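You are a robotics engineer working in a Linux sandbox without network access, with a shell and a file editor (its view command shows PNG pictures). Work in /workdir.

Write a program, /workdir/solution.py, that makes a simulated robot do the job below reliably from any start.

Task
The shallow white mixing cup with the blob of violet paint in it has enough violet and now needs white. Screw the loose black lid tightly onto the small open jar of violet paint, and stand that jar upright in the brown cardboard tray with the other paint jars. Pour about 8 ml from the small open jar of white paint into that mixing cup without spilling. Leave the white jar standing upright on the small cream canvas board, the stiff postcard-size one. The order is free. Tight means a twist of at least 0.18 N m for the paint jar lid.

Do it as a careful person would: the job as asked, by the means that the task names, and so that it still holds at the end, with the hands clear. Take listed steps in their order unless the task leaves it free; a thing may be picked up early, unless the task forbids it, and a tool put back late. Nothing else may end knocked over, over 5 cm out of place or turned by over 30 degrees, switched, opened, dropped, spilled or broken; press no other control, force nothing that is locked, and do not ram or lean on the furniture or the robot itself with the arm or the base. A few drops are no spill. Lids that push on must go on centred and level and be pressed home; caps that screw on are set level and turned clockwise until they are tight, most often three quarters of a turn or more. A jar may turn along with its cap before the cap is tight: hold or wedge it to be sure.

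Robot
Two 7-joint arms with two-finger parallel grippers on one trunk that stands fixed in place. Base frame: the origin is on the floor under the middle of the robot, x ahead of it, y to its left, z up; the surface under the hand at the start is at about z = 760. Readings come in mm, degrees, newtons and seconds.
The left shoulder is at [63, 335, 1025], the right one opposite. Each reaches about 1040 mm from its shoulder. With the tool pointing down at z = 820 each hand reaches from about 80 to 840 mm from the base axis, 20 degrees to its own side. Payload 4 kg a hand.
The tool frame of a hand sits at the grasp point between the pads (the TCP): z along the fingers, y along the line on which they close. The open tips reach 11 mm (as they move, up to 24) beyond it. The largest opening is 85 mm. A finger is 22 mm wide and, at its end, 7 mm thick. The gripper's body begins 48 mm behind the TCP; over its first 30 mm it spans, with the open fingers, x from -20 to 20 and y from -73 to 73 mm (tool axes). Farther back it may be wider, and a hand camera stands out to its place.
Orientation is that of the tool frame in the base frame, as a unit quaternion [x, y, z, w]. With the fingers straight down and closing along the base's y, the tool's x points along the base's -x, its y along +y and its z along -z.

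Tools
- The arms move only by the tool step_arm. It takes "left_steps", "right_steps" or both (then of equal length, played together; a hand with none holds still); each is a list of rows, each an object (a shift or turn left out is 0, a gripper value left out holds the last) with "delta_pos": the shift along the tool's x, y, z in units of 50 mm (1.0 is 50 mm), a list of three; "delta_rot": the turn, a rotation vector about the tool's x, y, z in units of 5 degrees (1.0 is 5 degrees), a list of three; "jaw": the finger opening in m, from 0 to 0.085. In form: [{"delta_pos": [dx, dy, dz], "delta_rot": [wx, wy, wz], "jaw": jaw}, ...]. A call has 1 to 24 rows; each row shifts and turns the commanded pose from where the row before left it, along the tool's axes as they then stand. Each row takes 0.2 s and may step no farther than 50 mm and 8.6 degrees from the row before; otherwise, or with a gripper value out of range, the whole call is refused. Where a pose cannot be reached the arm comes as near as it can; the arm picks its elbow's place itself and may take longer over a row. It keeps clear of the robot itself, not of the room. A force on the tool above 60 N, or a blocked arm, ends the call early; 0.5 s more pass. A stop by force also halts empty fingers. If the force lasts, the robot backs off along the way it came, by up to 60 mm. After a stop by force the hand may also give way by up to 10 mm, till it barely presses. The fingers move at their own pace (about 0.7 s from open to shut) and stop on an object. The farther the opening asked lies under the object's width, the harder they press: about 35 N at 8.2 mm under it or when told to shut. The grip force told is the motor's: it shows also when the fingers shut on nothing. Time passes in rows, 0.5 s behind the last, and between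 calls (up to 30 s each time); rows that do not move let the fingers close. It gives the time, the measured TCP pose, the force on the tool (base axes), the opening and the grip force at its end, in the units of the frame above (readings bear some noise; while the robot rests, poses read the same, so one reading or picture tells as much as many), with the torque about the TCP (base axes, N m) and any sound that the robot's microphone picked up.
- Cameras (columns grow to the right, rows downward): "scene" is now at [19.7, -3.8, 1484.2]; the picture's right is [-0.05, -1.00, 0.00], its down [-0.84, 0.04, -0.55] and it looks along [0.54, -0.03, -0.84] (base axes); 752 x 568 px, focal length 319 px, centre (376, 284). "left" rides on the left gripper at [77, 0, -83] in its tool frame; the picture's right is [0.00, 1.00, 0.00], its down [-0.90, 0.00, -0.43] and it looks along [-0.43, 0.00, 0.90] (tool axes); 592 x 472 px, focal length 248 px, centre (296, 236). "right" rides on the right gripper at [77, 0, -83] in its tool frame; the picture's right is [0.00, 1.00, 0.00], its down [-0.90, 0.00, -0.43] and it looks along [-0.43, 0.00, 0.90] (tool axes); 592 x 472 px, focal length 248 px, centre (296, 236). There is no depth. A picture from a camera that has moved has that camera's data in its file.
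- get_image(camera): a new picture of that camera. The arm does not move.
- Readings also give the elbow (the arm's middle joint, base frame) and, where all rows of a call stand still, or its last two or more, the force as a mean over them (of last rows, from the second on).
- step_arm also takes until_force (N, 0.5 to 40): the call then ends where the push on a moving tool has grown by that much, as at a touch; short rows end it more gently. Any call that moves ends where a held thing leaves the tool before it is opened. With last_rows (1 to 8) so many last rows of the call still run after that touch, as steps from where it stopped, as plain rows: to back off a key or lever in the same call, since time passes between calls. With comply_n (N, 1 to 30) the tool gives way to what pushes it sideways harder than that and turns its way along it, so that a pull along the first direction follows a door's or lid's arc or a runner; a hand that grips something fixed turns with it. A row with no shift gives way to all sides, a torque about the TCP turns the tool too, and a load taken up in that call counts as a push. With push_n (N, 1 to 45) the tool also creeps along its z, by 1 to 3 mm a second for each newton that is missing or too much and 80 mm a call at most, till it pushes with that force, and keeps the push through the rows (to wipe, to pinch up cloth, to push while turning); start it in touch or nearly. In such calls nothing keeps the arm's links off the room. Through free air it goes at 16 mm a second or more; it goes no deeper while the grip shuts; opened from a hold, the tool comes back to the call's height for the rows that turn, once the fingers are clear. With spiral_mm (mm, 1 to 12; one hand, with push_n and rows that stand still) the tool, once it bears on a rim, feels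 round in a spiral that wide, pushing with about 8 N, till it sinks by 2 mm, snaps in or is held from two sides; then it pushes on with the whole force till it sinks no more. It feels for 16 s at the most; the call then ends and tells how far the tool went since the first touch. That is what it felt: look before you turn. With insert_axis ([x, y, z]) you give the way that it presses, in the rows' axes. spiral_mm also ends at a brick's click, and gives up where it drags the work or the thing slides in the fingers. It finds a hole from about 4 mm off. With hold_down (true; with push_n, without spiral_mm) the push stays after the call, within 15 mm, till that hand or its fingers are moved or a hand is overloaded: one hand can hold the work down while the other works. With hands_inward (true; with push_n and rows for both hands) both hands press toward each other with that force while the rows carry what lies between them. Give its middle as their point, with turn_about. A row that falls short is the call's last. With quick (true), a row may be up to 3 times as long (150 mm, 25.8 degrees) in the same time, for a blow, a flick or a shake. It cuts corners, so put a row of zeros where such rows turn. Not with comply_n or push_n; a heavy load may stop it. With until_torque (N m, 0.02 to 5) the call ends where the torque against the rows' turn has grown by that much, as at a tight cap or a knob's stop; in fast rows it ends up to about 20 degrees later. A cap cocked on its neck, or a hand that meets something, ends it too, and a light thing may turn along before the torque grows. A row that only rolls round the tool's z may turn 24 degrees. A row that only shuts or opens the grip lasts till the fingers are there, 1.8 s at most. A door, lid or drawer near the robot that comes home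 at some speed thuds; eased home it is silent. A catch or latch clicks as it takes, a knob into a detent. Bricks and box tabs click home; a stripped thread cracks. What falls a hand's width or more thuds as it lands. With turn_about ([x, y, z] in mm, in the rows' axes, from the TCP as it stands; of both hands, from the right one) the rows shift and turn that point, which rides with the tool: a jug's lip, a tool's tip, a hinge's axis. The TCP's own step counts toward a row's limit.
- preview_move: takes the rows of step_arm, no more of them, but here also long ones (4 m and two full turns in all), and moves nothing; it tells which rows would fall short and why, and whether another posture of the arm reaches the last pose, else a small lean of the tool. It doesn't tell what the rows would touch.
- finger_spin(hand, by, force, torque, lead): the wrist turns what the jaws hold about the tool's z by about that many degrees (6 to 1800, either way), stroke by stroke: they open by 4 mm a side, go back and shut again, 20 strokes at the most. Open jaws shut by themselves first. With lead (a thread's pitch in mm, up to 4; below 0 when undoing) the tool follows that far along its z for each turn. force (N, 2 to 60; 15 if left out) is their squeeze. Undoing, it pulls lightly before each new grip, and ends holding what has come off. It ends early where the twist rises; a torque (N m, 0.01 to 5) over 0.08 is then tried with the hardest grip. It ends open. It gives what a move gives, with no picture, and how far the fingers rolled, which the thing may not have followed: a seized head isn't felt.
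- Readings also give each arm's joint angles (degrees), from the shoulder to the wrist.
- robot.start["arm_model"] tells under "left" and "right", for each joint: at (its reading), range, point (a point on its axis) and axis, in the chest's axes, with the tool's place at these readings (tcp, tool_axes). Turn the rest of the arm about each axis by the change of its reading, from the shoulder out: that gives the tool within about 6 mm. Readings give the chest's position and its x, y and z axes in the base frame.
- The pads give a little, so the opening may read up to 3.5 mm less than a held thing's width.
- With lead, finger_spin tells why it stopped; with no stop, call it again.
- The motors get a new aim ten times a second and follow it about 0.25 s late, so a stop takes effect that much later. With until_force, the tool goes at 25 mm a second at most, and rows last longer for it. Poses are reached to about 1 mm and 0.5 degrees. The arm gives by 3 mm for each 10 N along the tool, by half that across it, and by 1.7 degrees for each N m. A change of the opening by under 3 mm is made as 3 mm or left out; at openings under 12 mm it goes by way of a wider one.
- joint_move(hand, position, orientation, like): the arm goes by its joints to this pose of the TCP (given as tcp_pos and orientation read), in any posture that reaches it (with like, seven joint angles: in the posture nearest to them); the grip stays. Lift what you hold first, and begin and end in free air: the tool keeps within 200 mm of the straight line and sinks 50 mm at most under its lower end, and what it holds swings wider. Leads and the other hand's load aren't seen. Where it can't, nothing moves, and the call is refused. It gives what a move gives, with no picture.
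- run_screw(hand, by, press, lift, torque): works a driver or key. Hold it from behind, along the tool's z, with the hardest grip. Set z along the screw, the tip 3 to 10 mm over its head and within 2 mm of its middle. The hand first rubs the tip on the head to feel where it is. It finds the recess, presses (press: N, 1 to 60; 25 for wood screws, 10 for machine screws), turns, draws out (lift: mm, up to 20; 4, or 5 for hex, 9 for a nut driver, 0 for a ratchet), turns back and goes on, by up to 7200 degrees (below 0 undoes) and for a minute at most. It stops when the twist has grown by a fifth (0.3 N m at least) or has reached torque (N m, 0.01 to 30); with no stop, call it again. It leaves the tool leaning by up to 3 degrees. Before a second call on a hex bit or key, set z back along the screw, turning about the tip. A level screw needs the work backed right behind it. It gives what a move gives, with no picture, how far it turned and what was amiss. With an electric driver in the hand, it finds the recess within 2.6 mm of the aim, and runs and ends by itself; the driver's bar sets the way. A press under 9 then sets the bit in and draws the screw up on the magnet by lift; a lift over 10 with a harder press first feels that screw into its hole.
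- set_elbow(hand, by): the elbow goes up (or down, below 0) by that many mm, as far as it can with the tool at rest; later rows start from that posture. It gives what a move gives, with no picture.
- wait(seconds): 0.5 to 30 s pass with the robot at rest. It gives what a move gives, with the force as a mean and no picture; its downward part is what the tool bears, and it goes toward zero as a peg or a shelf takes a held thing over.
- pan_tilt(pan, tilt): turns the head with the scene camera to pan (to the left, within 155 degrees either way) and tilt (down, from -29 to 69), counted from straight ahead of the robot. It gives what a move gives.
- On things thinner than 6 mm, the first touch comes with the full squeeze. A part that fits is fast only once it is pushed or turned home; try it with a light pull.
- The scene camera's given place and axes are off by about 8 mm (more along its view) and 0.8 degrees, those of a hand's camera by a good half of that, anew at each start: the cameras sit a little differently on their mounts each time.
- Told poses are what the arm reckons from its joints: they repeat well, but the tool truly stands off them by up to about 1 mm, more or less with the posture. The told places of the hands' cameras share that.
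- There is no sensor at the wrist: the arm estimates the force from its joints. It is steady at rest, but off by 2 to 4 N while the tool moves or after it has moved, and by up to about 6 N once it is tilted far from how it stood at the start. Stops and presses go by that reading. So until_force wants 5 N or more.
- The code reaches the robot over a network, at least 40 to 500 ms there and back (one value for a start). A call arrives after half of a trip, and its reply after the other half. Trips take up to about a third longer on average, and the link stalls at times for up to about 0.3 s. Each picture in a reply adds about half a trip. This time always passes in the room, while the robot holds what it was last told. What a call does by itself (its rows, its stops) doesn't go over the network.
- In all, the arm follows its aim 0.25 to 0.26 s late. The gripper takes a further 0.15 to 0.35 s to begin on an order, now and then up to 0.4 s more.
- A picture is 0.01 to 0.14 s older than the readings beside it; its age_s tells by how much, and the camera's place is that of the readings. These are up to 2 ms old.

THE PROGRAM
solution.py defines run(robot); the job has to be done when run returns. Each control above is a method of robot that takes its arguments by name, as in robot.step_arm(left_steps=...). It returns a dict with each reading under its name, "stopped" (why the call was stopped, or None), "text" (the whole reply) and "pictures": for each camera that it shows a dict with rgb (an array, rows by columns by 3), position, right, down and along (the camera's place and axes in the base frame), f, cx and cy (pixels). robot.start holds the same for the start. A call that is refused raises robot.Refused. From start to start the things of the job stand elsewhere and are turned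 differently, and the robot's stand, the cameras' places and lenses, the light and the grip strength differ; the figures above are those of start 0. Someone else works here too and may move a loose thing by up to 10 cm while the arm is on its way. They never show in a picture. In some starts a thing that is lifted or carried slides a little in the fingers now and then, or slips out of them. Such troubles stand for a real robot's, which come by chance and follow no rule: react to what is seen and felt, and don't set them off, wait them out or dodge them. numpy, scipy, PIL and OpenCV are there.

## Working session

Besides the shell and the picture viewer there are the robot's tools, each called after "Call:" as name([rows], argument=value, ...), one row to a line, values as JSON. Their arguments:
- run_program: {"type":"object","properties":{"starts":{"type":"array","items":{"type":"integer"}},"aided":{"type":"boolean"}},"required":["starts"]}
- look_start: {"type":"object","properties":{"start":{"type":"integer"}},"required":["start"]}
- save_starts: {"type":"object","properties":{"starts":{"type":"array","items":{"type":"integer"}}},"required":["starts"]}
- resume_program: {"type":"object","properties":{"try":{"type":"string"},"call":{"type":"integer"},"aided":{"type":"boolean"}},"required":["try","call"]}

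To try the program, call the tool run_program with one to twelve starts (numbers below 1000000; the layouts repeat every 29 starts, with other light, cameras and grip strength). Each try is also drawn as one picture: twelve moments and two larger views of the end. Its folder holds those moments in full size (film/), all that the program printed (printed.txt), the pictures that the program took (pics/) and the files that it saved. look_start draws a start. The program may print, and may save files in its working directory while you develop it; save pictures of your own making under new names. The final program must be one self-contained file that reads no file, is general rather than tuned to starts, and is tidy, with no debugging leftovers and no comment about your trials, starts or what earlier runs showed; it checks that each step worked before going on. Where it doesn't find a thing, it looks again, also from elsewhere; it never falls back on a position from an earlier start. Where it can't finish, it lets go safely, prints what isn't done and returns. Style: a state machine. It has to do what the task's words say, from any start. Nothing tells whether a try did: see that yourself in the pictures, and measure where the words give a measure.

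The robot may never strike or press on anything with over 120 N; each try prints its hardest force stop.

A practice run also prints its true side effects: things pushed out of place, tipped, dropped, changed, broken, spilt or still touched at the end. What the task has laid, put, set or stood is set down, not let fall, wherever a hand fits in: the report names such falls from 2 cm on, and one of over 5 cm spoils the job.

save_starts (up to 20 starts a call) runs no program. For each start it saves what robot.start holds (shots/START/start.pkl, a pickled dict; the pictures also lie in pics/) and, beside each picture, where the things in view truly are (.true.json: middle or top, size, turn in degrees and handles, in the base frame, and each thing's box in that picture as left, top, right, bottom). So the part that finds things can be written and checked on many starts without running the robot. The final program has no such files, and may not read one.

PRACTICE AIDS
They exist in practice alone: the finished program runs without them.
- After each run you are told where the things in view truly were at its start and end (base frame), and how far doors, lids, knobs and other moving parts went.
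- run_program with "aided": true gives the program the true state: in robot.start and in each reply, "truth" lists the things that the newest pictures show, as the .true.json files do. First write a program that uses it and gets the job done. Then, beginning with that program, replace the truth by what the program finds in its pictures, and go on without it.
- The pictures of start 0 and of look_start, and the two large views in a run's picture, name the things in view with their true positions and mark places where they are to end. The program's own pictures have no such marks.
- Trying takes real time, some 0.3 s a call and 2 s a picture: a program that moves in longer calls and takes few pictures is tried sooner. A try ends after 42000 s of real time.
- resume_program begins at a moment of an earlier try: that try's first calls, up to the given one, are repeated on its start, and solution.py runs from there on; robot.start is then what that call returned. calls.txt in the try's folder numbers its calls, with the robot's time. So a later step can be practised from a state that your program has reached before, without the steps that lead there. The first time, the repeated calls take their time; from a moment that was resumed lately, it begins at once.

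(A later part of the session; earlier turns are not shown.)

```bash
cd /workdir && wc -l src/*.py && cat src/a_head.py && cat dev/build.sh
```

```text
  106 src/a_head.py
  366 src/b_vision.py
   78 src/c_arm.py
  256 src/d_plan.py
  150 src/e_body.py
  521 src/f_job.py
 1477 total
"""Cap the violet paint jar and put it in the tray; pour white paint into the mixing cup.

The right hand holds the violet jar on the table while the left hand screws the lid on.
The left hand then stands that jar in the tray, pours from the white jar while its camera
measures the pool in the cup, and leaves the white jar on the canvas board.

Lengths are in mm and angles in degrees, but for postures (joint angles, in radians). A pose
is a pair (position, rotation matrix) in the base frame. A stance is (x, y, height over the
table, azimuth, lean): where the foot of the thing in hand is, and how the fingers point.
Most geometry takes whole arrays of these.
"""
from collections import Counter, namedtuple

import cv2
import numpy as np
from scipy import ndimage
from scipy.optimize import least_squares
from scipy.spatial.transform import Rotation

TABLE = 760.0
UP = np.array([0.0, 0.0, 1.0])
HANDS = ("left", "right")
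OTHER = {"left": "right", "right": "left"}
WRIST = 309.5  # from the TCP back to the middle of the wrist
LIMB = 50.0  # radius of the arm

# Round things as stacks of circles (radius, height), boxes as (length, width, height).
JAR = np.array([(15.7, 0), (15.7, 4), (15.7, 9), (15.5, 14), (15.2, 19), (14.5, 24),
                (12.0, 29), (11.5, 34), (11.0, 38)])
LID = np.array([(14.5, 0), (14.3, 5), (13.8, 10)])
CAPPED = np.vstack([JAR[:6], LID + (0, 29.5)])
CUP = np.array([(29.0, 0), (32.0, 10), (36.0, 20), (42.5, 28), (42.5, 30)])
ROUND = {"violet": JAR, "white": JAR, "capped": CAPPED, "lid": LID, "cup": CUP}
BOXES = {"tray": (215.0, 110.0, 18.0), "board": (150.0, 100.0, 4.0)}
NAMES = {"violet": "violet jar", "white": "white jar", "capped": "capped violet jar", "lid": "lid",
         "cup": "mixing cup", "tray": "tray", "board": "canvas board"}


class Setback(Exception):
    """A step did not work; the job looks at the table afresh and goes on from there."""


# ------------------------------------------------------------------------------ geometry

def heading(azimuth):
    """Level unit vectors at these azimuths."""
    a = np.radians(azimuth)
    return np.stack([np.cos(a), np.sin(a), np.zeros_like(a)], -1)


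def azimuth_of(vector):
    return np.degrees(np.arctan2(vector[..., 1], vector[..., 0]))


def tool_axes(azimuth, lean):
    """Fingers leaning from straight down toward the azimuth, with the camera on that side."""
    ahead = heading(azimuth)
    lean = np.radians(np.asarray(lean, float))[..., None]
    z = np.sin(lean) * ahead - np.cos(lean) * UP
    x = np.cos(lean) * ahead + np.sin(lean) * UP
    return np.stack([x, np.cross(z, x), z], -1)


def turned(rotvec):
    return Rotation.from_rotvec(rotvec).as_matrix()


def turn_between(first, second):
    """Rotation vector (radians, base axes) that takes one orientation to another."""
    return Rotation.from_matrix(second @ np.swapaxes(first, -1, -2)).as_rotvec()


def at_height(xy, height):
    """Points that lie so high over the table."""
    xy = np.asarray(xy, float)[..., :2]
    return np.concatenate([xy, np.zeros_like(xy[..., :1]) + TABLE + height], -1)


def length(vector):
    return np.linalg.norm(vector, axis=-1)


def tip_depth(opening):
    """How far the fingertips reach beyond the TCP at this opening."""
    return 24.0 - 57.0 + np.sqrt(57.0 ** 2 - (opening / 2 - 6.0) ** 2)


def disc(diameter):
    size = int(diameter) | 1
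    return cv2.getStructuringElement(cv2.MORPH_ELLIPSE, (size, size))


def opened(mask, diameter):
    return cv2.morphologyEx(mask.astype(np.uint8), cv2.MORPH_OPEN, disc(diameter)) > 0


def grown(mask, diameter):
    return cv2.dilate(mask.astype(np.uint8), disc(diameter)) > 0


def grid(low, high, step):
    """Array [i, j] of the points (x_i, y_j) between two corners."""
    axes = [np.arange(a, b + step / 2, step) for a, b in zip(low, high)]
    return np.stack(np.meshgrid(*axes, indexing="ij"), -1)


#!/bin/bash
# build.sh [python lines for the harness] ; build.sh final
cd /workdir
cat src/[a-z]_*.py > dev/prog.py
if [ "$1" = final ]; then cp dev/prog.py solution.py; else (cat dev/prog.py; echo; echo "$1"; cat dev/harness.py) > solution.py; fi
python3 -m py_compile solution.py && wc -l dev/prog.py
```

```bash
cd /workdir && cat src/d_plan.py
```

```text
# ------------------------------------------------------------------------------ planning

CELL = 5.0
CELLS = grid((-100.0, -750.0), (1150.0, 750.0), CELL)
AZIMUTHS = np.arange(-180.0, 180.0, 15.0)
CARRY_HEIGHTS = np.array([15.0, 35.0, 55.0, 75.0, 105.0, 145.0])
TRAVEL_HEIGHT = 190.0
CLUTTER_LEVELS = np.array([14.0, 24.0, 36.0, 50.0, 70.0, 95.0, 125.0])

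# The lean it is taken with, the thing's foot in the tool frame, the opening on the way to it.
Grip = namedtuple("Grip", "lean foot opening")
BARE = Grip(0.0, np.zeros(3), 85.0)
# Ways to work at one place (an array [way, step] of stances), and what speaks against each.
Stop = namedtuple("Stop", "ways costs")
Plan = namedtuple("Plan", "cost grip posture ways heights")


def make_grip(lean, height, depth, opening):
    """A grip whose axis meets the thing's axis at that height, so far beyond the TCP."""
    return Grip(lean, np.array([0, 0, depth]) - height * UP @ tool_axes(0.0, lean), opening)


def stances(xy, height, azimuth, lean):
    x, y = np.moveaxis(np.asarray(xy, float)[..., :2], -1, 0)
    return np.stack(np.broadcast_arrays(x, y, height, azimuth, lean), -1)


def raised(stance, by):
    return stance + np.multiply.outer(by, (0, 0, 1, 0, 0))


def pose_of(stance, grip):
    axes = tool_axes(stance[..., 3], stance[..., 4])
    return stance[..., :3] + TABLE * UP - axes @ grip.foot, axes


def stance_of(pose, grip):
    place, axes = pose
    azimuth = azimuth_of(axes[:, 1]) + 90
    lean = np.degrees(np.arctan2(axes[:, 2] @ heading(azimuth), -axes[2, 2]))
    return np.r_[place + axes @ grip.foot - TABLE * UP, azimuth, lean]


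def hovering(stance, grip):
    """The stance above and behind this one from which the arm may travel freely."""
    rise = np.maximum(TABLE + TRAVEL_HEIGHT - pose_of(stance, grip)[0][..., 2], 0)
    above = raised(stance, rise)
    back = 0.4 * rise * np.sin(np.radians(stance[..., 4]))
    above[..., :3] -= back[..., None] * heading(stance[..., 3])
    return above


def around(spots, height, lean, costs=0.0):
    """A stop at any of these spots, from any side."""
    ways = stances(np.reshape(spots, (-1, 1, 2)), height, AZIMUTHS, lean)
    return Stop(ways.reshape(-1, 1, 5), (np.zeros(ways.shape[:2]).T + costs).T.ravel())


def hand_balls(opening):
    """Balls (x, y, z, radius) in the tool frame that fill the hand and the wrist."""
    tip, half = tip_depth(opening), opening / 2
    side = np.array([(6, half + 4, tip - 6, 6), (-6, half + 4, tip - 6, 6),
                     (0, half + 7, tip - 20, 12), (0, half + 12, tip - 38, 14),
                     (0, half + 18, tip - 56, 18), (0, 50, -68, 22), (-34, 18, -92, 20)])
    middle = [(0, 0, -66, 22), (0, 0, -112, 48), (77, 0, -88, 26)]
    middle += [(0, 0, -back, LIMB - 4) for back in (160, 210, 260, WRIST)]
    return np.vstack([side, side * (1, -1, 1, 1), middle])


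def load_balls(kind, grip):
    """The same for a thing in the hand."""
    up = UP @ tool_axes(0.0, grip.lean)
    radius, top = ROUND[kind][:, 0].max(), ROUND[kind][-1, 1]
    rim = heading(np.arange(0.0, 360.0, 60.0)) @ tool_axes(0.0, grip.lean) * (radius - 6)
    balls = np.c_[grip.foot + rim + 5 * up, np.full(len(rim), 6.0)]
    return np.vstack([balls, np.r_[grip.foot + max(top - 14, 5) * up, min(radius, top / 2)]])


def penalty(margin, enough):
    """Nothing for enough margin, ever more for less, and infinite for next to none."""
    share = np.clip(margin / enough, 0.01, 1)
    return np.where(share > 0.1, 1 / share - 1, np.inf)


def cell_of(xy):
    """Index into arrays like CELLS of the cells that these points lie in."""
    index = np.rint((xy[..., :2] - CELLS[0, 0]) / CELL).astype(int)
    return tuple(np.moveaxis(np.clip(index, 0, np.array(CELLS.shape[:2]) - 1), -1, 0))


def edge_height(views, region, plain):
    """The first level at which a broad thing's edge no longer hides the plain table behind it."""
    edge = CELLS[region & ~ndimage.binary_erosion(region)]
    for height in CLUTTER_LEVELS:
        bare = []
        for view in views:
            foot = view.behind(edge, height)
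            telling = plain[cell_of(foot)] & (view.share("seen", foot) > 0.99)
            bare += list(view.share("bare", foot)[telling & (view.grain(foot) < 3.2)])
        if len(bare) > 10 and np.mean(bare) > 0.6:
            break
    return height


def clutter_heights(views, known):
    """Heights of the things that play no part in the job, and where there is paper.

    A thing may stand wherever no view shows bare table. That tells little of how high a
    broad thing is, so sheets and shallow tubs are judged by their edges.
    """
    def shown(colour, height=0.0):
        return np.max([view.share(colour, CELLS, height) for view in views], 0) > 0.6

    bare = shown("bare")
    top = np.zeros(bare.shape, np.uint8)
    outline_cells = np.argwhere(opened(bare, 5))[:, ::-1].astype(np.int32)
    if len(outline_cells):
        cv2.fillConvexPoly(top, cv2.convexHull(outline_cells), 1)
    covered = ~grown(top == 0, 7) & ~bare
    pale = covered & grown(shown("pale"), 11)
    broad = opened(pale, 95 / CELL)
    broad = grown(broad, 60 / CELL) & pale
    for kind, place in known.items():
        covered &= beyond_edge(kind, place, CELLS) > 10
    solid = ndimage.binary_opening(covered, np.ones((2, 2)))
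    heights = np.zeros(bare.shape)
    for height in CLUTTER_LEVELS:
        heights[solid] = height
        solid &= ~shown("bare", height)
    regions, count = ndimage.label(broad & covered)
    for region in regions == np.arange(1, count + 1)[:, None, None]:
        height = edge_height(views, region, ~grown(~bare, 3))
        heights[region] = np.minimum(heights[region], height + 8 if height > 14 else 0)
    return heights, broad & (heights == 0)


class Room:
    """Distances to everything that stands on or about the table."""

    def __init__(self, heights):
        x, y = np.moveaxis(CELLS, -1, 0)
        heights = np.where((x > 660) & (abs(y) > 360) | (x > 1080), 450.0, heights)
        heights[np.hypot(x, y) < 50] = 800.0
        heights[np.hypot(x - 60, abs(y) - 330) < 55] = 320.0
        levels = np.arange(81, dtype=np.float32)[:, None, None] ** 2 / 8
        self.field = np.full((len(levels),) + heights.shape, np.inf, np.float32)
        for height in np.unique(heights[heights > 0]):
            aside = CELL * cv2.distanceTransform((heights < height).astype(np.uint8), cv2.DIST_L2, 5)
            above = np.maximum(levels - np.float32(height), 0)
            np.minimum(self.field, np.maximum(aside - 2, 0) ** 2 + above ** 2, out=self.field)
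        self.field = np.sqrt(self.field)

    def distance(self, points):
        level = np.sqrt(8 * np.maximum(points[..., 2:] - TABLE, 0))
        index = np.concatenate([level, (points[..., :2] - CELLS[0, 0]) / CELL], -1)
        index = np.clip(np.rint(index).astype(int), 0, np.array(self.field.shape) - 1)
        return self.field[index[..., 0], index[..., 1], index[..., 2]]

    def clearance(self, pose, balls):
        centres = pose[0][..., None, :] + balls[:, :3] @ np.swapaxes(pose[1], -1, -2)
        return (self.distance(centres) - balls[:, 3]).min(-1)


class Planner:
    """Chooses, for one arm, from which side to work at each stop and in which posture."""

    def __init__(self, arm, posture, room, other_arm):
        self.arm, self.posture, self.room, self.other_arm = arm, posture, room, other_arm

    def arm_margins(self, postures):
        """Slack of the joints, and room around the limbs."""
        balls = self.arm.balls(postures)
        to_room = np.minimum(self.room.distance(balls), balls[..., 2] - TABLE)[:, :4].min(1)
        to_other = length(balls[:, :, None] - self.other_arm).min((1, 2)) - LIMB
        return np.stack([self.arm.slack(postures), np.minimum(to_room, to_other) - LIMB], 1)

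    def follow(self, postures, path, grip):
        """Where these postures end after their paths [path, step], and the cost of that."""
        margins, swing = self.arm_margins(postures), 0.0
        for first, last in zip(np.moveaxis(path, 1, 0), np.moveaxis(path, 1, 0)[1:]):
            steps = int(np.ceil(abs((last - first) / (45, 45, 45, 12, 12)).max()))
            for step in range(1, steps + 1):
                pose = pose_of(first + (last - first) * step / steps, grip)
                before, postures = postures, self.arm.toward(postures, pose)
                swing = swing + (abs(postures - before).max(1)) ** 2
                margins = np.minimum(margins, self.arm_margins(postures))
                margins[self.arm.miss(postures, pose) > 20] = 0
        return postures, penalty(margins - (4, 0), (22, 70)).sum(1) + 0.3 * swing

    def entry_cost(self, postures):
        """Cost of going to these postures by the joints."""
        margin = np.inf
        for share in np.linspace(0.15, 1, 8):
            between = self.posture + share * (postures - self.posture)
            hand = self.room.clearance(self.arm.forward(between)[0], hand_balls(85.0))
            margin = np.minimum(margin, np.minimum(hand, self.arm_margins(between)[:, 1]))
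        return np.minimum(penalty(margin, 50), 8) + 0.1 * abs(postures - self.posture).sum(1)

    def crossing(self, start, end, grip, balls):
        """The best height to carry at between these stances, and its cost."""
        line = start[:, None] + (end - start)[:, None] * np.linspace(0, 1, 24)[:, None]
        heights = np.maximum(CARRY_HEIGHTS[:, None], np.maximum(start[:, 2], end[:, 2]))
        line[..., 2] = 0
        place, axes = pose_of(line, grip)
        costs = np.array([penalty(self.room.clearance((place + h[:, None, None] * UP, axes), balls)
                                  .min(1), 18) + h / 150 for h in heights])
        return np.take_along_axis(heights, costs.argmin(0)[None], 0)[0], costs.min(0)

    def plan(self, stops, grip, load=None, start=None):
        """The cheapest way through the stops, or None.

        From a start stance the hand goes on as it stands; else it comes in by its joints.
        """
        balls = hand_balls(grip.opening)
        if load:
            balls = np.vstack([balls, load_balls(load, grip)])
        postures, ends, costs = self.posture[None], start, np.zeros(1)
        entries, trails = [None], [[]]
        for stop in stops:
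            pose = pose_of(stop.ways, grip)
            own = stop.costs + penalty(self.room.clearance(pose, balls).min(1), 18)
            reach = length(pose[0] - WRIST * pose[1][..., 2] - self.arm.points[1])
            own = own + penalty(np.minimum(reach - 255, 742 - reach).min(1), 40)
            usable = [k for k in np.argsort(own, kind="stable")[:40] if np.isfinite(own[k])]
            if not usable:
                return None
            ways, own = stop.ways[usable], own[usable]
            if ends is None:
                above = hovering(ways[:, 0], grip)
                postures, way = self.arm.postures(pose_of(above, grip))
                entries, trails = list(postures), [[]] * len(way)
                parent, heights = np.arange(len(way)), above[way, 2]
                costs, path = self.entry_cost(postures), np.hstack([above[way, None], ways[way]])
            else:
                parent, way = np.indices((len(costs), len(ways))).reshape(2, -1)
                first, work = np.reshape(ends, (-1, 5))[parent], ways[way]
                work[..., 3] += 360 * np.round((first[:, 3] - work[:, 0, 3]) / 360)[:, None]
                heights, crossing = self.crossing(first, work[:, 0], grip, balls)
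                turn = abs(work[:, 0, 3] - first[:, 3])
                costs = costs[parent] + crossing + np.where(turn < 160, turn / 200, np.inf)
                corners = [first, raised(first, heights - first[:, 2]),
                           raised(work[:, 0], heights - work[:, 0, 2])]
                path = np.hstack([np.stack(corners, 1), work])
            if not len(way):
                return None
            postures, strain = self.follow(postures[parent], path, grip)
            costs = costs + own[way] + strain
            best = [k for k in np.argsort(costs)[:40] if np.isfinite(costs[k])]
            if not best:
                return None
            entries = [entries[parent[k]] for k in best]
            trails = [trails[parent[k]] + [(ways[way[k]], heights[k])] for k in best]
            postures, ends, costs = postures[best], path[best, -1], costs[best]
        return Plan(costs[0], grip, entries[0], *zip(*trails[0]))
```

```bash
cd /workdir && cat src/f_job.py
```

```text
# ------------------------------------------------------------------------------- the job

HOLD_GRIP = make_grip(66.0, 14.8, 17.5, 50.0)
SHIFT_GRIPS = [make_grip(45.0, 19.0, 13.5, 50.0), make_grip(60.0, 18.0, 13.5, 50.0)]
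LID_GRIP = make_grip(0.0, 0.0, tip_depth(29.0) + 4.0, 45.0)
STOW_GRIPS = [make_grip(45.0, 26.0, 15.0, 44.0), make_grip(52.0, 30.0, 15.0, 44.0),
              make_grip(58.0, 39.0, 16.5, 44.0)]
POUR_GRIPS = [make_grip(62.0, 18.0, 13.5, 50.0), make_grip(52.0, 18.0, 13.5, 50.0)]
FLOORS = {"tray": 2.0, "board": 4.0}

SURVEY = np.array([(377, 200, 287, 180, 0), (540, 230, 270, 90, 0), (730, 150, 250, 0, 22)], float)
SURVEY_SHIFTS = np.array([(0, 0, 0, 0, 0), (40, -40, -30, -20, 0), (-20, 70, 20, 15, 0)], float)
PARKING = np.array([380.0, 500.0])
MIRROR = {"left": np.ones(5), "right": np.array([1, -1, 1, -1, 1.0])}

CAPPING_REACH = 675.0  # how far from its shoulder the left hand works fingers-down
OVER_MOUTH = 96.0  # height of the lid from which the jar's mouth shows beside it
STROKE = 56.0  # the turn of one stroke on the lid; more would meet the hand that holds the jar
STROKE_TIPS = 35.0  # height of the fingertips in these strokes
STOP_TORQUE = 0.42  # N m; well over what is asked, since the reading is noisy
FIRM_TWIST = 0.24  # N m; what counts as tight where the fingers slip before that stop
LEAST_TURN = 180.0  # a lid that sticks sooner sits cocked

WANTED_ML = 8.0
LIP = np.array([12.0, 0.0, 38.0])  # ahead of the jar's foot and above it

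MOST_SETBACKS = 7


def pouring(cup, azimuth, tilt, grip):
    """Stances that keep the tilted jar's lip over the middle of the cup."""
    ahead, angle = heading(azimuth), np.radians(tilt)
    forward = 5.0 - LIP[0] * np.cos(angle) - LIP[2] * np.sin(angle)
    height = 48.0 + LIP[0] * np.sin(angle) + LIP[2] * np.maximum(-np.cos(angle), 0) - 5 * np.maximum(np.cos(angle), 0)
    return stances(cup[:2] + ahead[..., :2] * np.asarray(forward)[..., None], height, azimuth, grip.lean - tilt)


class Job:
    """The state machine: each state is a method that gives the next state."""

    def __init__(self, robot):
        self.body = Body(robot)
        self.known = {}
        self.clutter = np.zeros(CELLS.shape[:2])
        self.paper = np.zeros(CELLS.shape[:2], bool)
        self.tray_lids = np.zeros((0, 2))
        self.done = set()
        self.part = "violet"
        self.setbacks = Counter()
        self.surveys = 0
        self.hand = self.plan = None
        self.holder_azimuth = 0.0
        self.lid_turn = 0.0
        self.must_shift = False

    def run(self):
        state = self.survey
        while state:
            try:
                state = state()
            except Setback as setback:
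                print(f"Setback: {setback}.")
                self.setbacks[self.part] += 1
                state = self.recover if sum(self.setbacks.values()) < 3 * MOST_SETBACKS else None
        self.report()

    def report(self):
        steps = {"tight": "screwing the lid tight", "stowed": "standing the violet jar in the tray",
                 "poured": "pouring the white paint", "placed": "standing the white jar on the board"}
        missing = [text for step, text in steps.items() if step not in self.done]
        print("Not done: " + ", ".join(missing) + "." if missing else "The job is done.")

    # What the program knows of the table.

    def heights(self, without=()):
        heights = self.clutter.copy()

        def stamp(region, height):
            heights[region] = np.maximum(heights[region], height)

        for kind, place in self.known.items():
            if kind in without:
                continue
            beyond = beyond_edge(kind, place, CELLS)
            if kind == "tray":
                stamp(abs(beyond + 2) < 4, BOXES[kind][2])
                for lid in place[:2] + self.tray_lids @ heading([place[2], place[2] + 90])[:, :2]:
                    stamp(length(CELLS - lid) < 14, 42.0)
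            else:
                stamp(beyond < 1, BOXES[kind][2] if kind in BOXES else ROUND[kind][-1, 1])
        return heights

    def planner(self, hand, without=()):
        body, other = self.body, OTHER[hand]
        heights = self.heights(without)
        place, axes = body.pose(other)
        if body.holds[other]:
            for ball in hand_balls(body.width(other)):
                centre = place + axes @ ball[:3]
                under = length(CELLS - centre[:2]) < ball[3]
                heights[under] = np.maximum(heights[under], 20 * np.ceil((centre[2] + ball[3] - TABLE) / 20))
        limbs = np.vstack([body.arms[other].balls(body.posture(other)), place - 50 * axes[:, 2]])
        return Planner(body.arms[hand], body.posture(hand), Room(heights), limbs)

    def choose(self, hands, kind, grips, stops_for):
        """The best hand and plan to take a thing up and go on through the stops for its grip."""
        options = []
        for hand in hands:
            planner = self.planner(hand, without=[kind])
            for grip in grips:
                stops = [around(self.known[kind], 0.0, grip.lean)] + stops_for(grip)
                plan = planner.plan(stops, grip, kind)
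                options += [(hand, plan)] if plan else []
                if plan and plan.cost < 3:
                    break
        if not options:
            raise Setback(f"there is no clear way to handle the {NAMES[kind]}")
        return min(options, key=lambda option: option[1].cost)

    def onward(self, hand, stops):
        """The best plan for a hand to go on with what it holds."""
        body, kind = self.body, self.body.holds[hand]
        plan = self.planner(hand, [kind]).plan(stops, body.grip[hand], kind, body.stance(hand))
        if not plan:
            raise Setback(f"there is no clear way on with the {NAMES[kind]}")
        return plan

    def sight(self, hand, target, within=135.0):
        """Look at a thing once more; True if it, or another thing in view, has been moved."""
        view, moved = self.body.view(hand), False
        for kind, before in self.known.items():
            footprint = CELLS[beyond_edge(kind, before, CELLS) < -7]
            gone = view.share("bare", footprint).mean() > (0.1 if kind in BOXES else 0.4)
            if kind in self.body.holds.values() or not (gone or kind == target):
                continue
            place = find([view], kind, self.known, before, within if kind == target else 135.0)
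            if place is None:
                raise Setback(f"the {NAMES[kind]} is not where it was")
            place[2:] -= 180 * np.round((place[2:] - before[2:]) / 180)
            self.known[kind] = place
            moved |= length(place[:2] - before[:2]) + 1.5 * length(place[2:] - before[2:]) > 12
        return moved

    # Moves that several states share.

    def go_near(self, hand, stance, leeway):
        """Take the empty hand to a stance, give or take that azimuth; False if it can't go."""
        turns = np.arange(-leeway, leeway + 1, 15.0)
        ways = stance + np.outer(turns, (0, 0, 0, 1, 0))
        plan = self.planner(hand).plan([Stop(ways[:, None], abs(turns) / leeway)], BARE)
        if plan:
            self.body.enter(hand, plan)
        return bool(plan)

    def park(self, hand):
        """Take a hand out of the other one's way."""
        body, spot = self.body, PARKING * MIRROR[hand][:2]
        body.withdraw(hand)
        if length(body.pose(hand)[0][:2] - spot) > 20:
            self.go_near(hand, stances(spot, 270.0, body.stance(hand)[3], 0.0), 180.0)

    def take(self, hand, kind, plan):
        """Grip a thing as planned; False if it has been moved and needs a new plan."""
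        body, aim = self.body, plan.ways[0][0].copy()
        over = ROUND[kind][-1, 1] + 8
        body.enter(hand, plan)
        body.set_opening(hand, plan.grip.opening)
        for _ in range(2):
            if self.sight(hand, kind):
                body.withdraw(hand)
                return False
            aim[:2] = self.known[kind]
            body.settle(hand, raised(aim, over), 1.0)
        if body.move(hand, aim, pace=5.0, until_force=9.0):
            raise Setback(f"the fingers met something beside the {NAMES[kind]}")
        body.settle(hand, aim)
        body.set_opening(hand, 0.0)
        if not 27 < body.width(hand) < 34:
            raise Setback(f"the fingers did not get hold of the {NAMES[kind]}")
        body.holds[hand] = kind
        return True

    def carry(self, hand, stance, height):
        """Take what the hand holds up to that height, and across to above the stance."""
        here = self.body.stance(hand)
        self.body.move(hand, raised(here, height - here[2]), pace=12.0)
        self.body.move(hand, raised(stance, height - stance[2]), pace=24.0, turn=6.0)

    def put(self, hand, stance):
        """Lower what the hand holds until it stands, and let go of it."""
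        body, kind = self.body, self.body.holds[hand]
        body.settle(hand, raised(stance, body.stance(hand)[2] - stance[2]), 1.5)
        touched = (body.stance(hand)[2] > stance[2] + 14
                   and body.move(hand, raised(stance, 12), pace=4.0, until_force=8.0)
                   or body.move(hand, raised(stance, -8), pace=1.5, until_force=6.0))
        if not touched or body.stance(hand)[2] > stance[2] + 13:
            raise Setback(f"the {NAMES[kind]} did not come to stand where it should")
        self.known[kind] = body.stance(hand)[:2]
        body.let_go(hand, body.grip[hand].opening)
        body.withdraw(hand)

    def deliver(self, hand, target, stop_for):
        """Carry what the hand holds to a target, follow that if it is moved; the way there."""
        way, height = self.plan.ways[-1], self.plan.heights[-1]
        for _ in range(4):
            before = self.known[target]
            self.carry(hand, way[0], max(height, 55.0))
            if not self.sight(hand, target):
                return way + np.r_[self.known[target][:2] - before[:2], 0, 0, 0]
            self.plan = self.onward(hand, [stop_for(self.body.grip[hand])])
            way, height = self.plan.ways[-1], self.plan.heights[-1]
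        raise Setback(f"the {NAMES[target]} does not stay in its place")

    # States: looking, deciding, and starting afresh.

    def survey(self):
        """Photograph the table with each hand in turn, from other places each time."""
        body, views = self.body, []
        for hand in HANDS:
            body.withdraw(hand)
            body.set_opening(hand, BARE.opening)
        for hand in HANDS:
            self.park(OTHER[hand])
            poses = (SURVEY + SURVEY_SHIFTS[self.surveys % len(SURVEY_SHIFTS)]) * MIRROR[hand]
            photos = [body.photograph(hand) for pose in poses if self.go_near(hand, pose, 15.0)]
            if not self.surveys:
                pictures = [body.robot.start["pictures"][hand]] + [photo[0] for photo in photos]
                body.mount[hand] = calibrate_mount(pictures, body.told_mount[hand])
            views += [body.view(hand, photo) for photo in photos]
        self.surveys += 1
        if not views:
            raise Setback("the arms cannot look over the table")
        self.take_stock(views)
        return self.decide

    def take_stock(self, views):
        known = {}
        for kind in ("tray", "cup", "board", "violet", "white", "capped", "lid"):
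            if kind in ("violet", "lid") and ("tight" in self.done or "capped" in known):
                continue
            if kind == "capped" and ("violet" in known or "stowed" in self.done):
                continue
            place = find(views, kind, known)
            if place is not None:
                known[kind] = place
        self.known = known
        self.clutter, self.paper = clutter_heights(views, known)
        if "tray" in known:
            self.tray_lids = lids_in_tray(views, known["tray"])

    def decide(self):
        """Go on with the first part of the job that is not done and not given up."""
        if "stowed" not in self.done and self.setbacks["violet"] < MOST_SETBACKS:
            self.part = "violet"
            if "tight" in self.done:
                state, needs = self.take_capped, ["capped", "tray"]
            else:
                state, needs = self.hold_jar, ["capped"] if "capped" in self.known else ["violet", "lid"]
        elif "placed" not in self.done and self.setbacks["white"] < MOST_SETBACKS:
            self.part = "white"
            state, needs = self.take_white, ["white", "board"] + ["cup"] * ("poured" not in self.done)
        else:
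            return self.finish
        for kind in needs:
                raise Setback(f"the {NAMES[kind]} is not to be seen")
        return state

    def recover(self):
        """Put down what is held, clear the hands, and look again."""
        body = self.body
        for hand in HANDS:
            kind = body.holds[hand]
            if kind and body.stance(hand)[2] > 5:
                plan = self.onward(hand, [self.spare_stop(body.stance(hand), body.grip[hand])])
                self.carry(hand, plan.ways[0][0], plan.heights[0])
                self.put(hand, plan.ways[0][0])
            body.let_go(hand, max(body.width(hand), 44.0))
            body.withdraw(hand)
        return self.survey

    def spare_stop(self, near, grip):
        """A stop on bare table, as close as may be to a stance."""
        spots = grid((330, -250), (650, 250), 40.0).reshape(-1, 2)
        room = Room(self.heights(self.body.holds.values())).distance(at_height(spots, 0))
        costs = penalty(room - 16, 45) + length(spots - near[:2]) / 150
        best = np.argsort(costs)[:3]
        return around(spots[best], 0.0, grip.lean, costs[best])

    def finish(self):
        for hand in HANDS:
            self.body.withdraw(hand)

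    # States: the violet jar.

    def hold_costs(self, spots, room):
        """What speaks against holding the jar at each of these spots while it is capped."""
        pose = pose_of(stances(spots[:, None], 0.0, AZIMUTHS[11:21], HOLD_GRIP.lean), HOLD_GRIP)
        shoulders = {hand: self.body.arms[hand].points[1] for hand in HANDS}
        reach = length(pose[0] - WRIST * pose[1][..., 2] - shoulders["right"])
        costs = (penalty(room.clearance(pose, hand_balls(HOLD_GRIP.opening)), 18)
                 + penalty(np.minimum(reach - 290, 720 - reach), 40)).min(1)
        return np.where(length(spots - shoulders["left"][:2]) < CAPPING_REACH, costs, np.inf)

    def hold_jar(self):
        kind = "capped" if "capped" in self.known else "violet"
        self.park("left")
        planner = self.planner("right", without=[kind])
        stop = around(self.known[kind], 0.0, HOLD_GRIP.lean)
        sideways = np.where(abs(AZIMUTHS - 55) < 75, 0.0, np.inf)
        plan = planner.plan([stop._replace(costs=sideways)], HOLD_GRIP)
        if self.must_shift or not plan or self.hold_costs(self.known[kind][None], planner.room)[0] > 1:
            return self.shift_jar
        if not self.take("right", kind, plan):
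            return self.hold_jar
        self.holder_azimuth = plan.ways[0][0, 3]
        return self.take_lid if kind == "violet" else self.reach_for_lid

    def shift_jar(self):
        """Stand the jar where both hands have room to work on it."""
        kind = "capped" if "capped" in self.known else "violet"
        room = Room(self.heights(without=[kind]))
        spots = grid((380, -160), (640, 200), 20.0).reshape(-1, 2)
        on_paper = ndimage.map_coordinates(grown(self.paper, 9), ((spots - CELLS[0, 0]) / CELL).T, order=0)
        from_left = length(spots - self.body.arms["left"].points[1, :2])
        away = length(spots - self.known[kind])
        costs = (self.hold_costs(spots, room) + penalty(room.distance(at_height(spots, 0)) - 16, 45)
                 + penalty(CAPPING_REACH - from_left, 30) + penalty(away, 40) + away / 200 + on_paper)
        best = np.argsort(costs)[:3]
        _, plan = self.choose(["right"], kind, SHIFT_GRIPS,
                              lambda grip: [around(spots[best], 0.0, grip.lean, costs[best])])
        if self.take("right", kind, plan):
            self.carry("right", plan.ways[1][0], plan.heights[1])
            self.put("right", plan.ways[1][0])
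            self.must_shift = False
        return self.hold_jar

    def stroke_stop(self, height):
        azimuths = self.holder_azimuth + np.array([0.5, -0.5]) * STROKE
        return Stop(stances(self.body.stance("right"), height, azimuths, 0.0)[None], np.zeros(1))

    def take_lid(self):
        self.must_shift = True
        _, plan = self.choose(["left"], "lid", [LID_GRIP], lambda _: [self.stroke_stop(OVER_MOUTH)])
        self.must_shift = False
        if not self.take("left", "lid", plan):
            return self.take_lid
        grip = self.body.grip["left"]
        self.body.grip["left"] = grip._replace(foot=grip.foot + self.body.stance("left")[2] * UP)
        self.carry("left", plan.ways[1][0], plan.heights[1])
        return self.seat_lid

    def seat_lid(self):
        """Lower the lid over the jar's neck; feel about for it if the lid lands on the rim."""
        body, rim = self.body, JAR[-1, 1]
        aim = self.stroke_stop(OVER_MOUTH).ways[0, 0]
        body.settle("left", aim)
        photo = body.photograph("left")
        view, (place, axes) = body.view("left", (photo[0], photo[1], [])), photo[1]
        grip = body.grip["left"]
        foot = place + axes @ grip.foot
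        foot[:2] = lid_in_hand(view, foot, axes)
        body.grip["left"] = grip._replace(foot=(foot - place) @ axes)
        aim[:3] = *mouth_of_jar(view, aim[:2]), rim + 3
        spots = grid((-4, -4), (4, 4), 0.25).reshape(-1, 2)
        chance = np.exp(-length(spots) ** 2 / 3)
        for _ in range(30):
            nearby = length(spots[:, None] - spots) < 0.7
            trial = aim + np.r_[spots[(nearby @ chance).argmax()], 0, 0, 0]
            body.settle("left", trial, 0.35)
            body.move("left", raised(trial, -12), pace=1.5, until_force=5.0)
            here = body.stance("left")
            if here[2] < rim - 2:
                self.lid_turn = 0.0
                return self.screw_lid
            chance[length(spots + aim[:2] - here[:2]) < 0.7] *= 0.1
            body.move("left", raised(here, 3))
        raise Setback("the lid does not go over the jar's neck")

    def reach_for_lid(self):
        """Bring the left hand to a lid that is on the jar but not known to be tight."""
        body = self.body
        plan = self.planner("left").plan([self.stroke_stop(OVER_MOUTH)], LID_GRIP)
        if not plan:
            self.must_shift = True
            raise Setback("the left hand cannot get at the lid")
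        body.enter("left", plan)
        body.set_opening("left", LID_GRIP.opening)
        aim = self.stroke_stop(STROKE_TIPS - 4).ways[0, 0]
        body.settle("left", raised(aim, 20))
        if body.move("left", aim, pace=3.0, until_force=8.0):
            raise Setback("the fingers met something beside the lid")
        body.set_opening("left", 0.0)
        return self.screw_lid

    def twist(self):
        """The torque about the vertical between the two hands."""
        return (self.body.reading("left", "ft_torque")[2] - self.body.reading("right", "ft_torque")[2]) / 2

    def screw_lid(self):
        """Turn the lid stroke by stroke until three strokes running end against a firm twist."""
        body = self.body
        body.holds["left"] = None
        self.known.pop("lid", None)
        grip = body.grip["left"]
        centre = body.stance("left")
        body.grip["left"] = grip._replace(foot=np.r_[grip.foot[:2], tip_depth(29.0)])
        start = stances(centre, STROKE_TIPS, self.holder_azimuth + STROKE / 2, 0.0)
        firm = 0
        for stroke in range(20):
            if not 27 < body.width("left") < 32:
                raise Setback("the fingers have lost the lid")
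            press = {"push_n": 5.0} if stroke == 0 else {}
            rows = body.rows("left", body.stance("left") - (0, 0, 0, STROKE, 0), 20.0, 4.1)
            stopped = body.play("left", rows, until_torque=STOP_TORQUE, **press)
            self.lid_turn += (start[3] - body.stance("left")[3] + 180) % 360 - 180
            body.call("wait", seconds=0.5)
            loaded, gripped = self.twist(), body.width("left") > 27
            body.set_opening("left", 38.0)
            firm = firm + 1 if gripped and (stopped or loaded - self.twist() > FIRM_TWIST) else 0
            if firm == 3:
                break
            body.settle("left", start, 1.2)
            body.set_opening("left", 0.0)
        else:
            raise Setback("the lid does not get tight")
        self.done.add("tight")
        self.known.pop("violet", None)
        self.known["capped"] = body.stance("right")[:2]
        body.withdraw("left")
        body.let_go("right", HOLD_GRIP.opening)
        body.withdraw("right")
        return self.decide

    def tray_stop(self, grip):
        tray = self.known["tray"]
        spots = grid(tray[:2] - 110, tray[:2] + 110, 5.0).reshape(-1, 2)
        spots = spots[beyond_edge("tray", tray, spots) < -18]
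        room = Room(self.heights(without=["capped"])).distance(at_height(spots, 5))
        costs = penalty(room - 15.5, 25)
        chosen = []
        for k in np.argsort(costs, kind="stable"):
            if len(chosen) < 3 and all(length(spots[k] - spots[c]) > 14 for c in chosen):
                chosen.append(k)
        return around(spots[chosen], FLOORS["tray"], grip.lean, costs[chosen])

    def take_capped(self):
        for hand in HANDS:
            self.park(hand)
        self.hand, self.plan = self.choose(HANDS, "capped", STOW_GRIPS,
                                           lambda grip: [self.tray_stop(grip)])
        return self.stow_capped if self.take(self.hand, "capped", self.plan) else self.take_capped

    def stow_capped(self):
        self.put(self.hand, self.deliver(self.hand, "tray", self.tray_stop)[0])
        self.sight(self.hand, "capped", 15.0)
        self.done.add("stowed")
        return self.decide

    # States: the white jar.

    def cup_stop(self, grip):
        tilts = np.array([0.0, 0.0, 30.0, 60.0, 90.0, 112.0, 90.0, 60.0, 30.0, 0.0])
        ways = pouring(self.known["cup"], AZIMUTHS[:, None], tilts, grip)
        ways[:, 0, :3] += 12 * UP - 65 * heading(AZIMUTHS)
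        return Stop(ways, np.zeros(len(ways)))

    def board_stop(self, grip):
        return around(self.known["board"][:2], FLOORS["board"] + 4, grip.lean)

    def take_white(self):
        for hand in HANDS:
            self.park(hand)
        stops = [self.board_stop] if "poured" in self.done else [self.cup_stop, self.board_stop]
        self.hand, self.plan = self.choose(HANDS, "white", POUR_GRIPS,
                                           lambda grip: [stop(grip) for stop in stops])
        if not self.take(self.hand, "white", self.plan):
            return self.take_white
        return self.place_white if "poured" in self.done else self.pour

    def pour(self):
        body, hand, grip = self.body, self.hand, self.body.grip[self.hand]
        self.plan = self.plan._replace(ways=self.plan.ways[:2], heights=self.plan.heights[:2])
        body.photograph(hand)
        azimuth = self.deliver(hand, "cup", self.cup_stop)[0, 3]

        def tilt_to(*tilts, turn):
            body.move(hand, pouring(self.known["cup"], azimuth, np.array(tilts, float), grip), 15.0, turn)

        tilt_to(0, 20, 40, turn=6.0)
        body.photograph(hand)
        for tilt in TILTS:
            tilt_to(tilt, turn=3.0)
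            body.call("wait", seconds=0.5)
            body.photograph(hand)
        tilt_to(TILTS[-1] - 12, turn=3.0)
        body.call("wait", seconds=1.0)
        body.photograph(hand)
        tilt_to(60, turn=3.0)
        body.call("wait", seconds=1.0)
        body.photograph(hand)
        tilt_to(40, 20, 0, turn=6.0)
        self.done.add("poured")
        body.move(hand, self.cup_stop(grip).ways[list(AZIMUTHS).index(azimuth), 0], pace=15.0)
        body.photograph(hand)
        self.plan = self.onward(hand, [self.board_stop(grip)])
        return self.place_white

    def place_white(self):
        way = self.deliver(self.hand, "board", self.board_stop)
        self.put(self.hand, raised(way[0], -4))
        self.body.photograph(self.hand)
        self.done.add("placed")
        return self.decide


TILTS = [55, 65, 70, 75, 80, 85, 90, 94, 97]


def run(robot):
    Job(robot).run()
```

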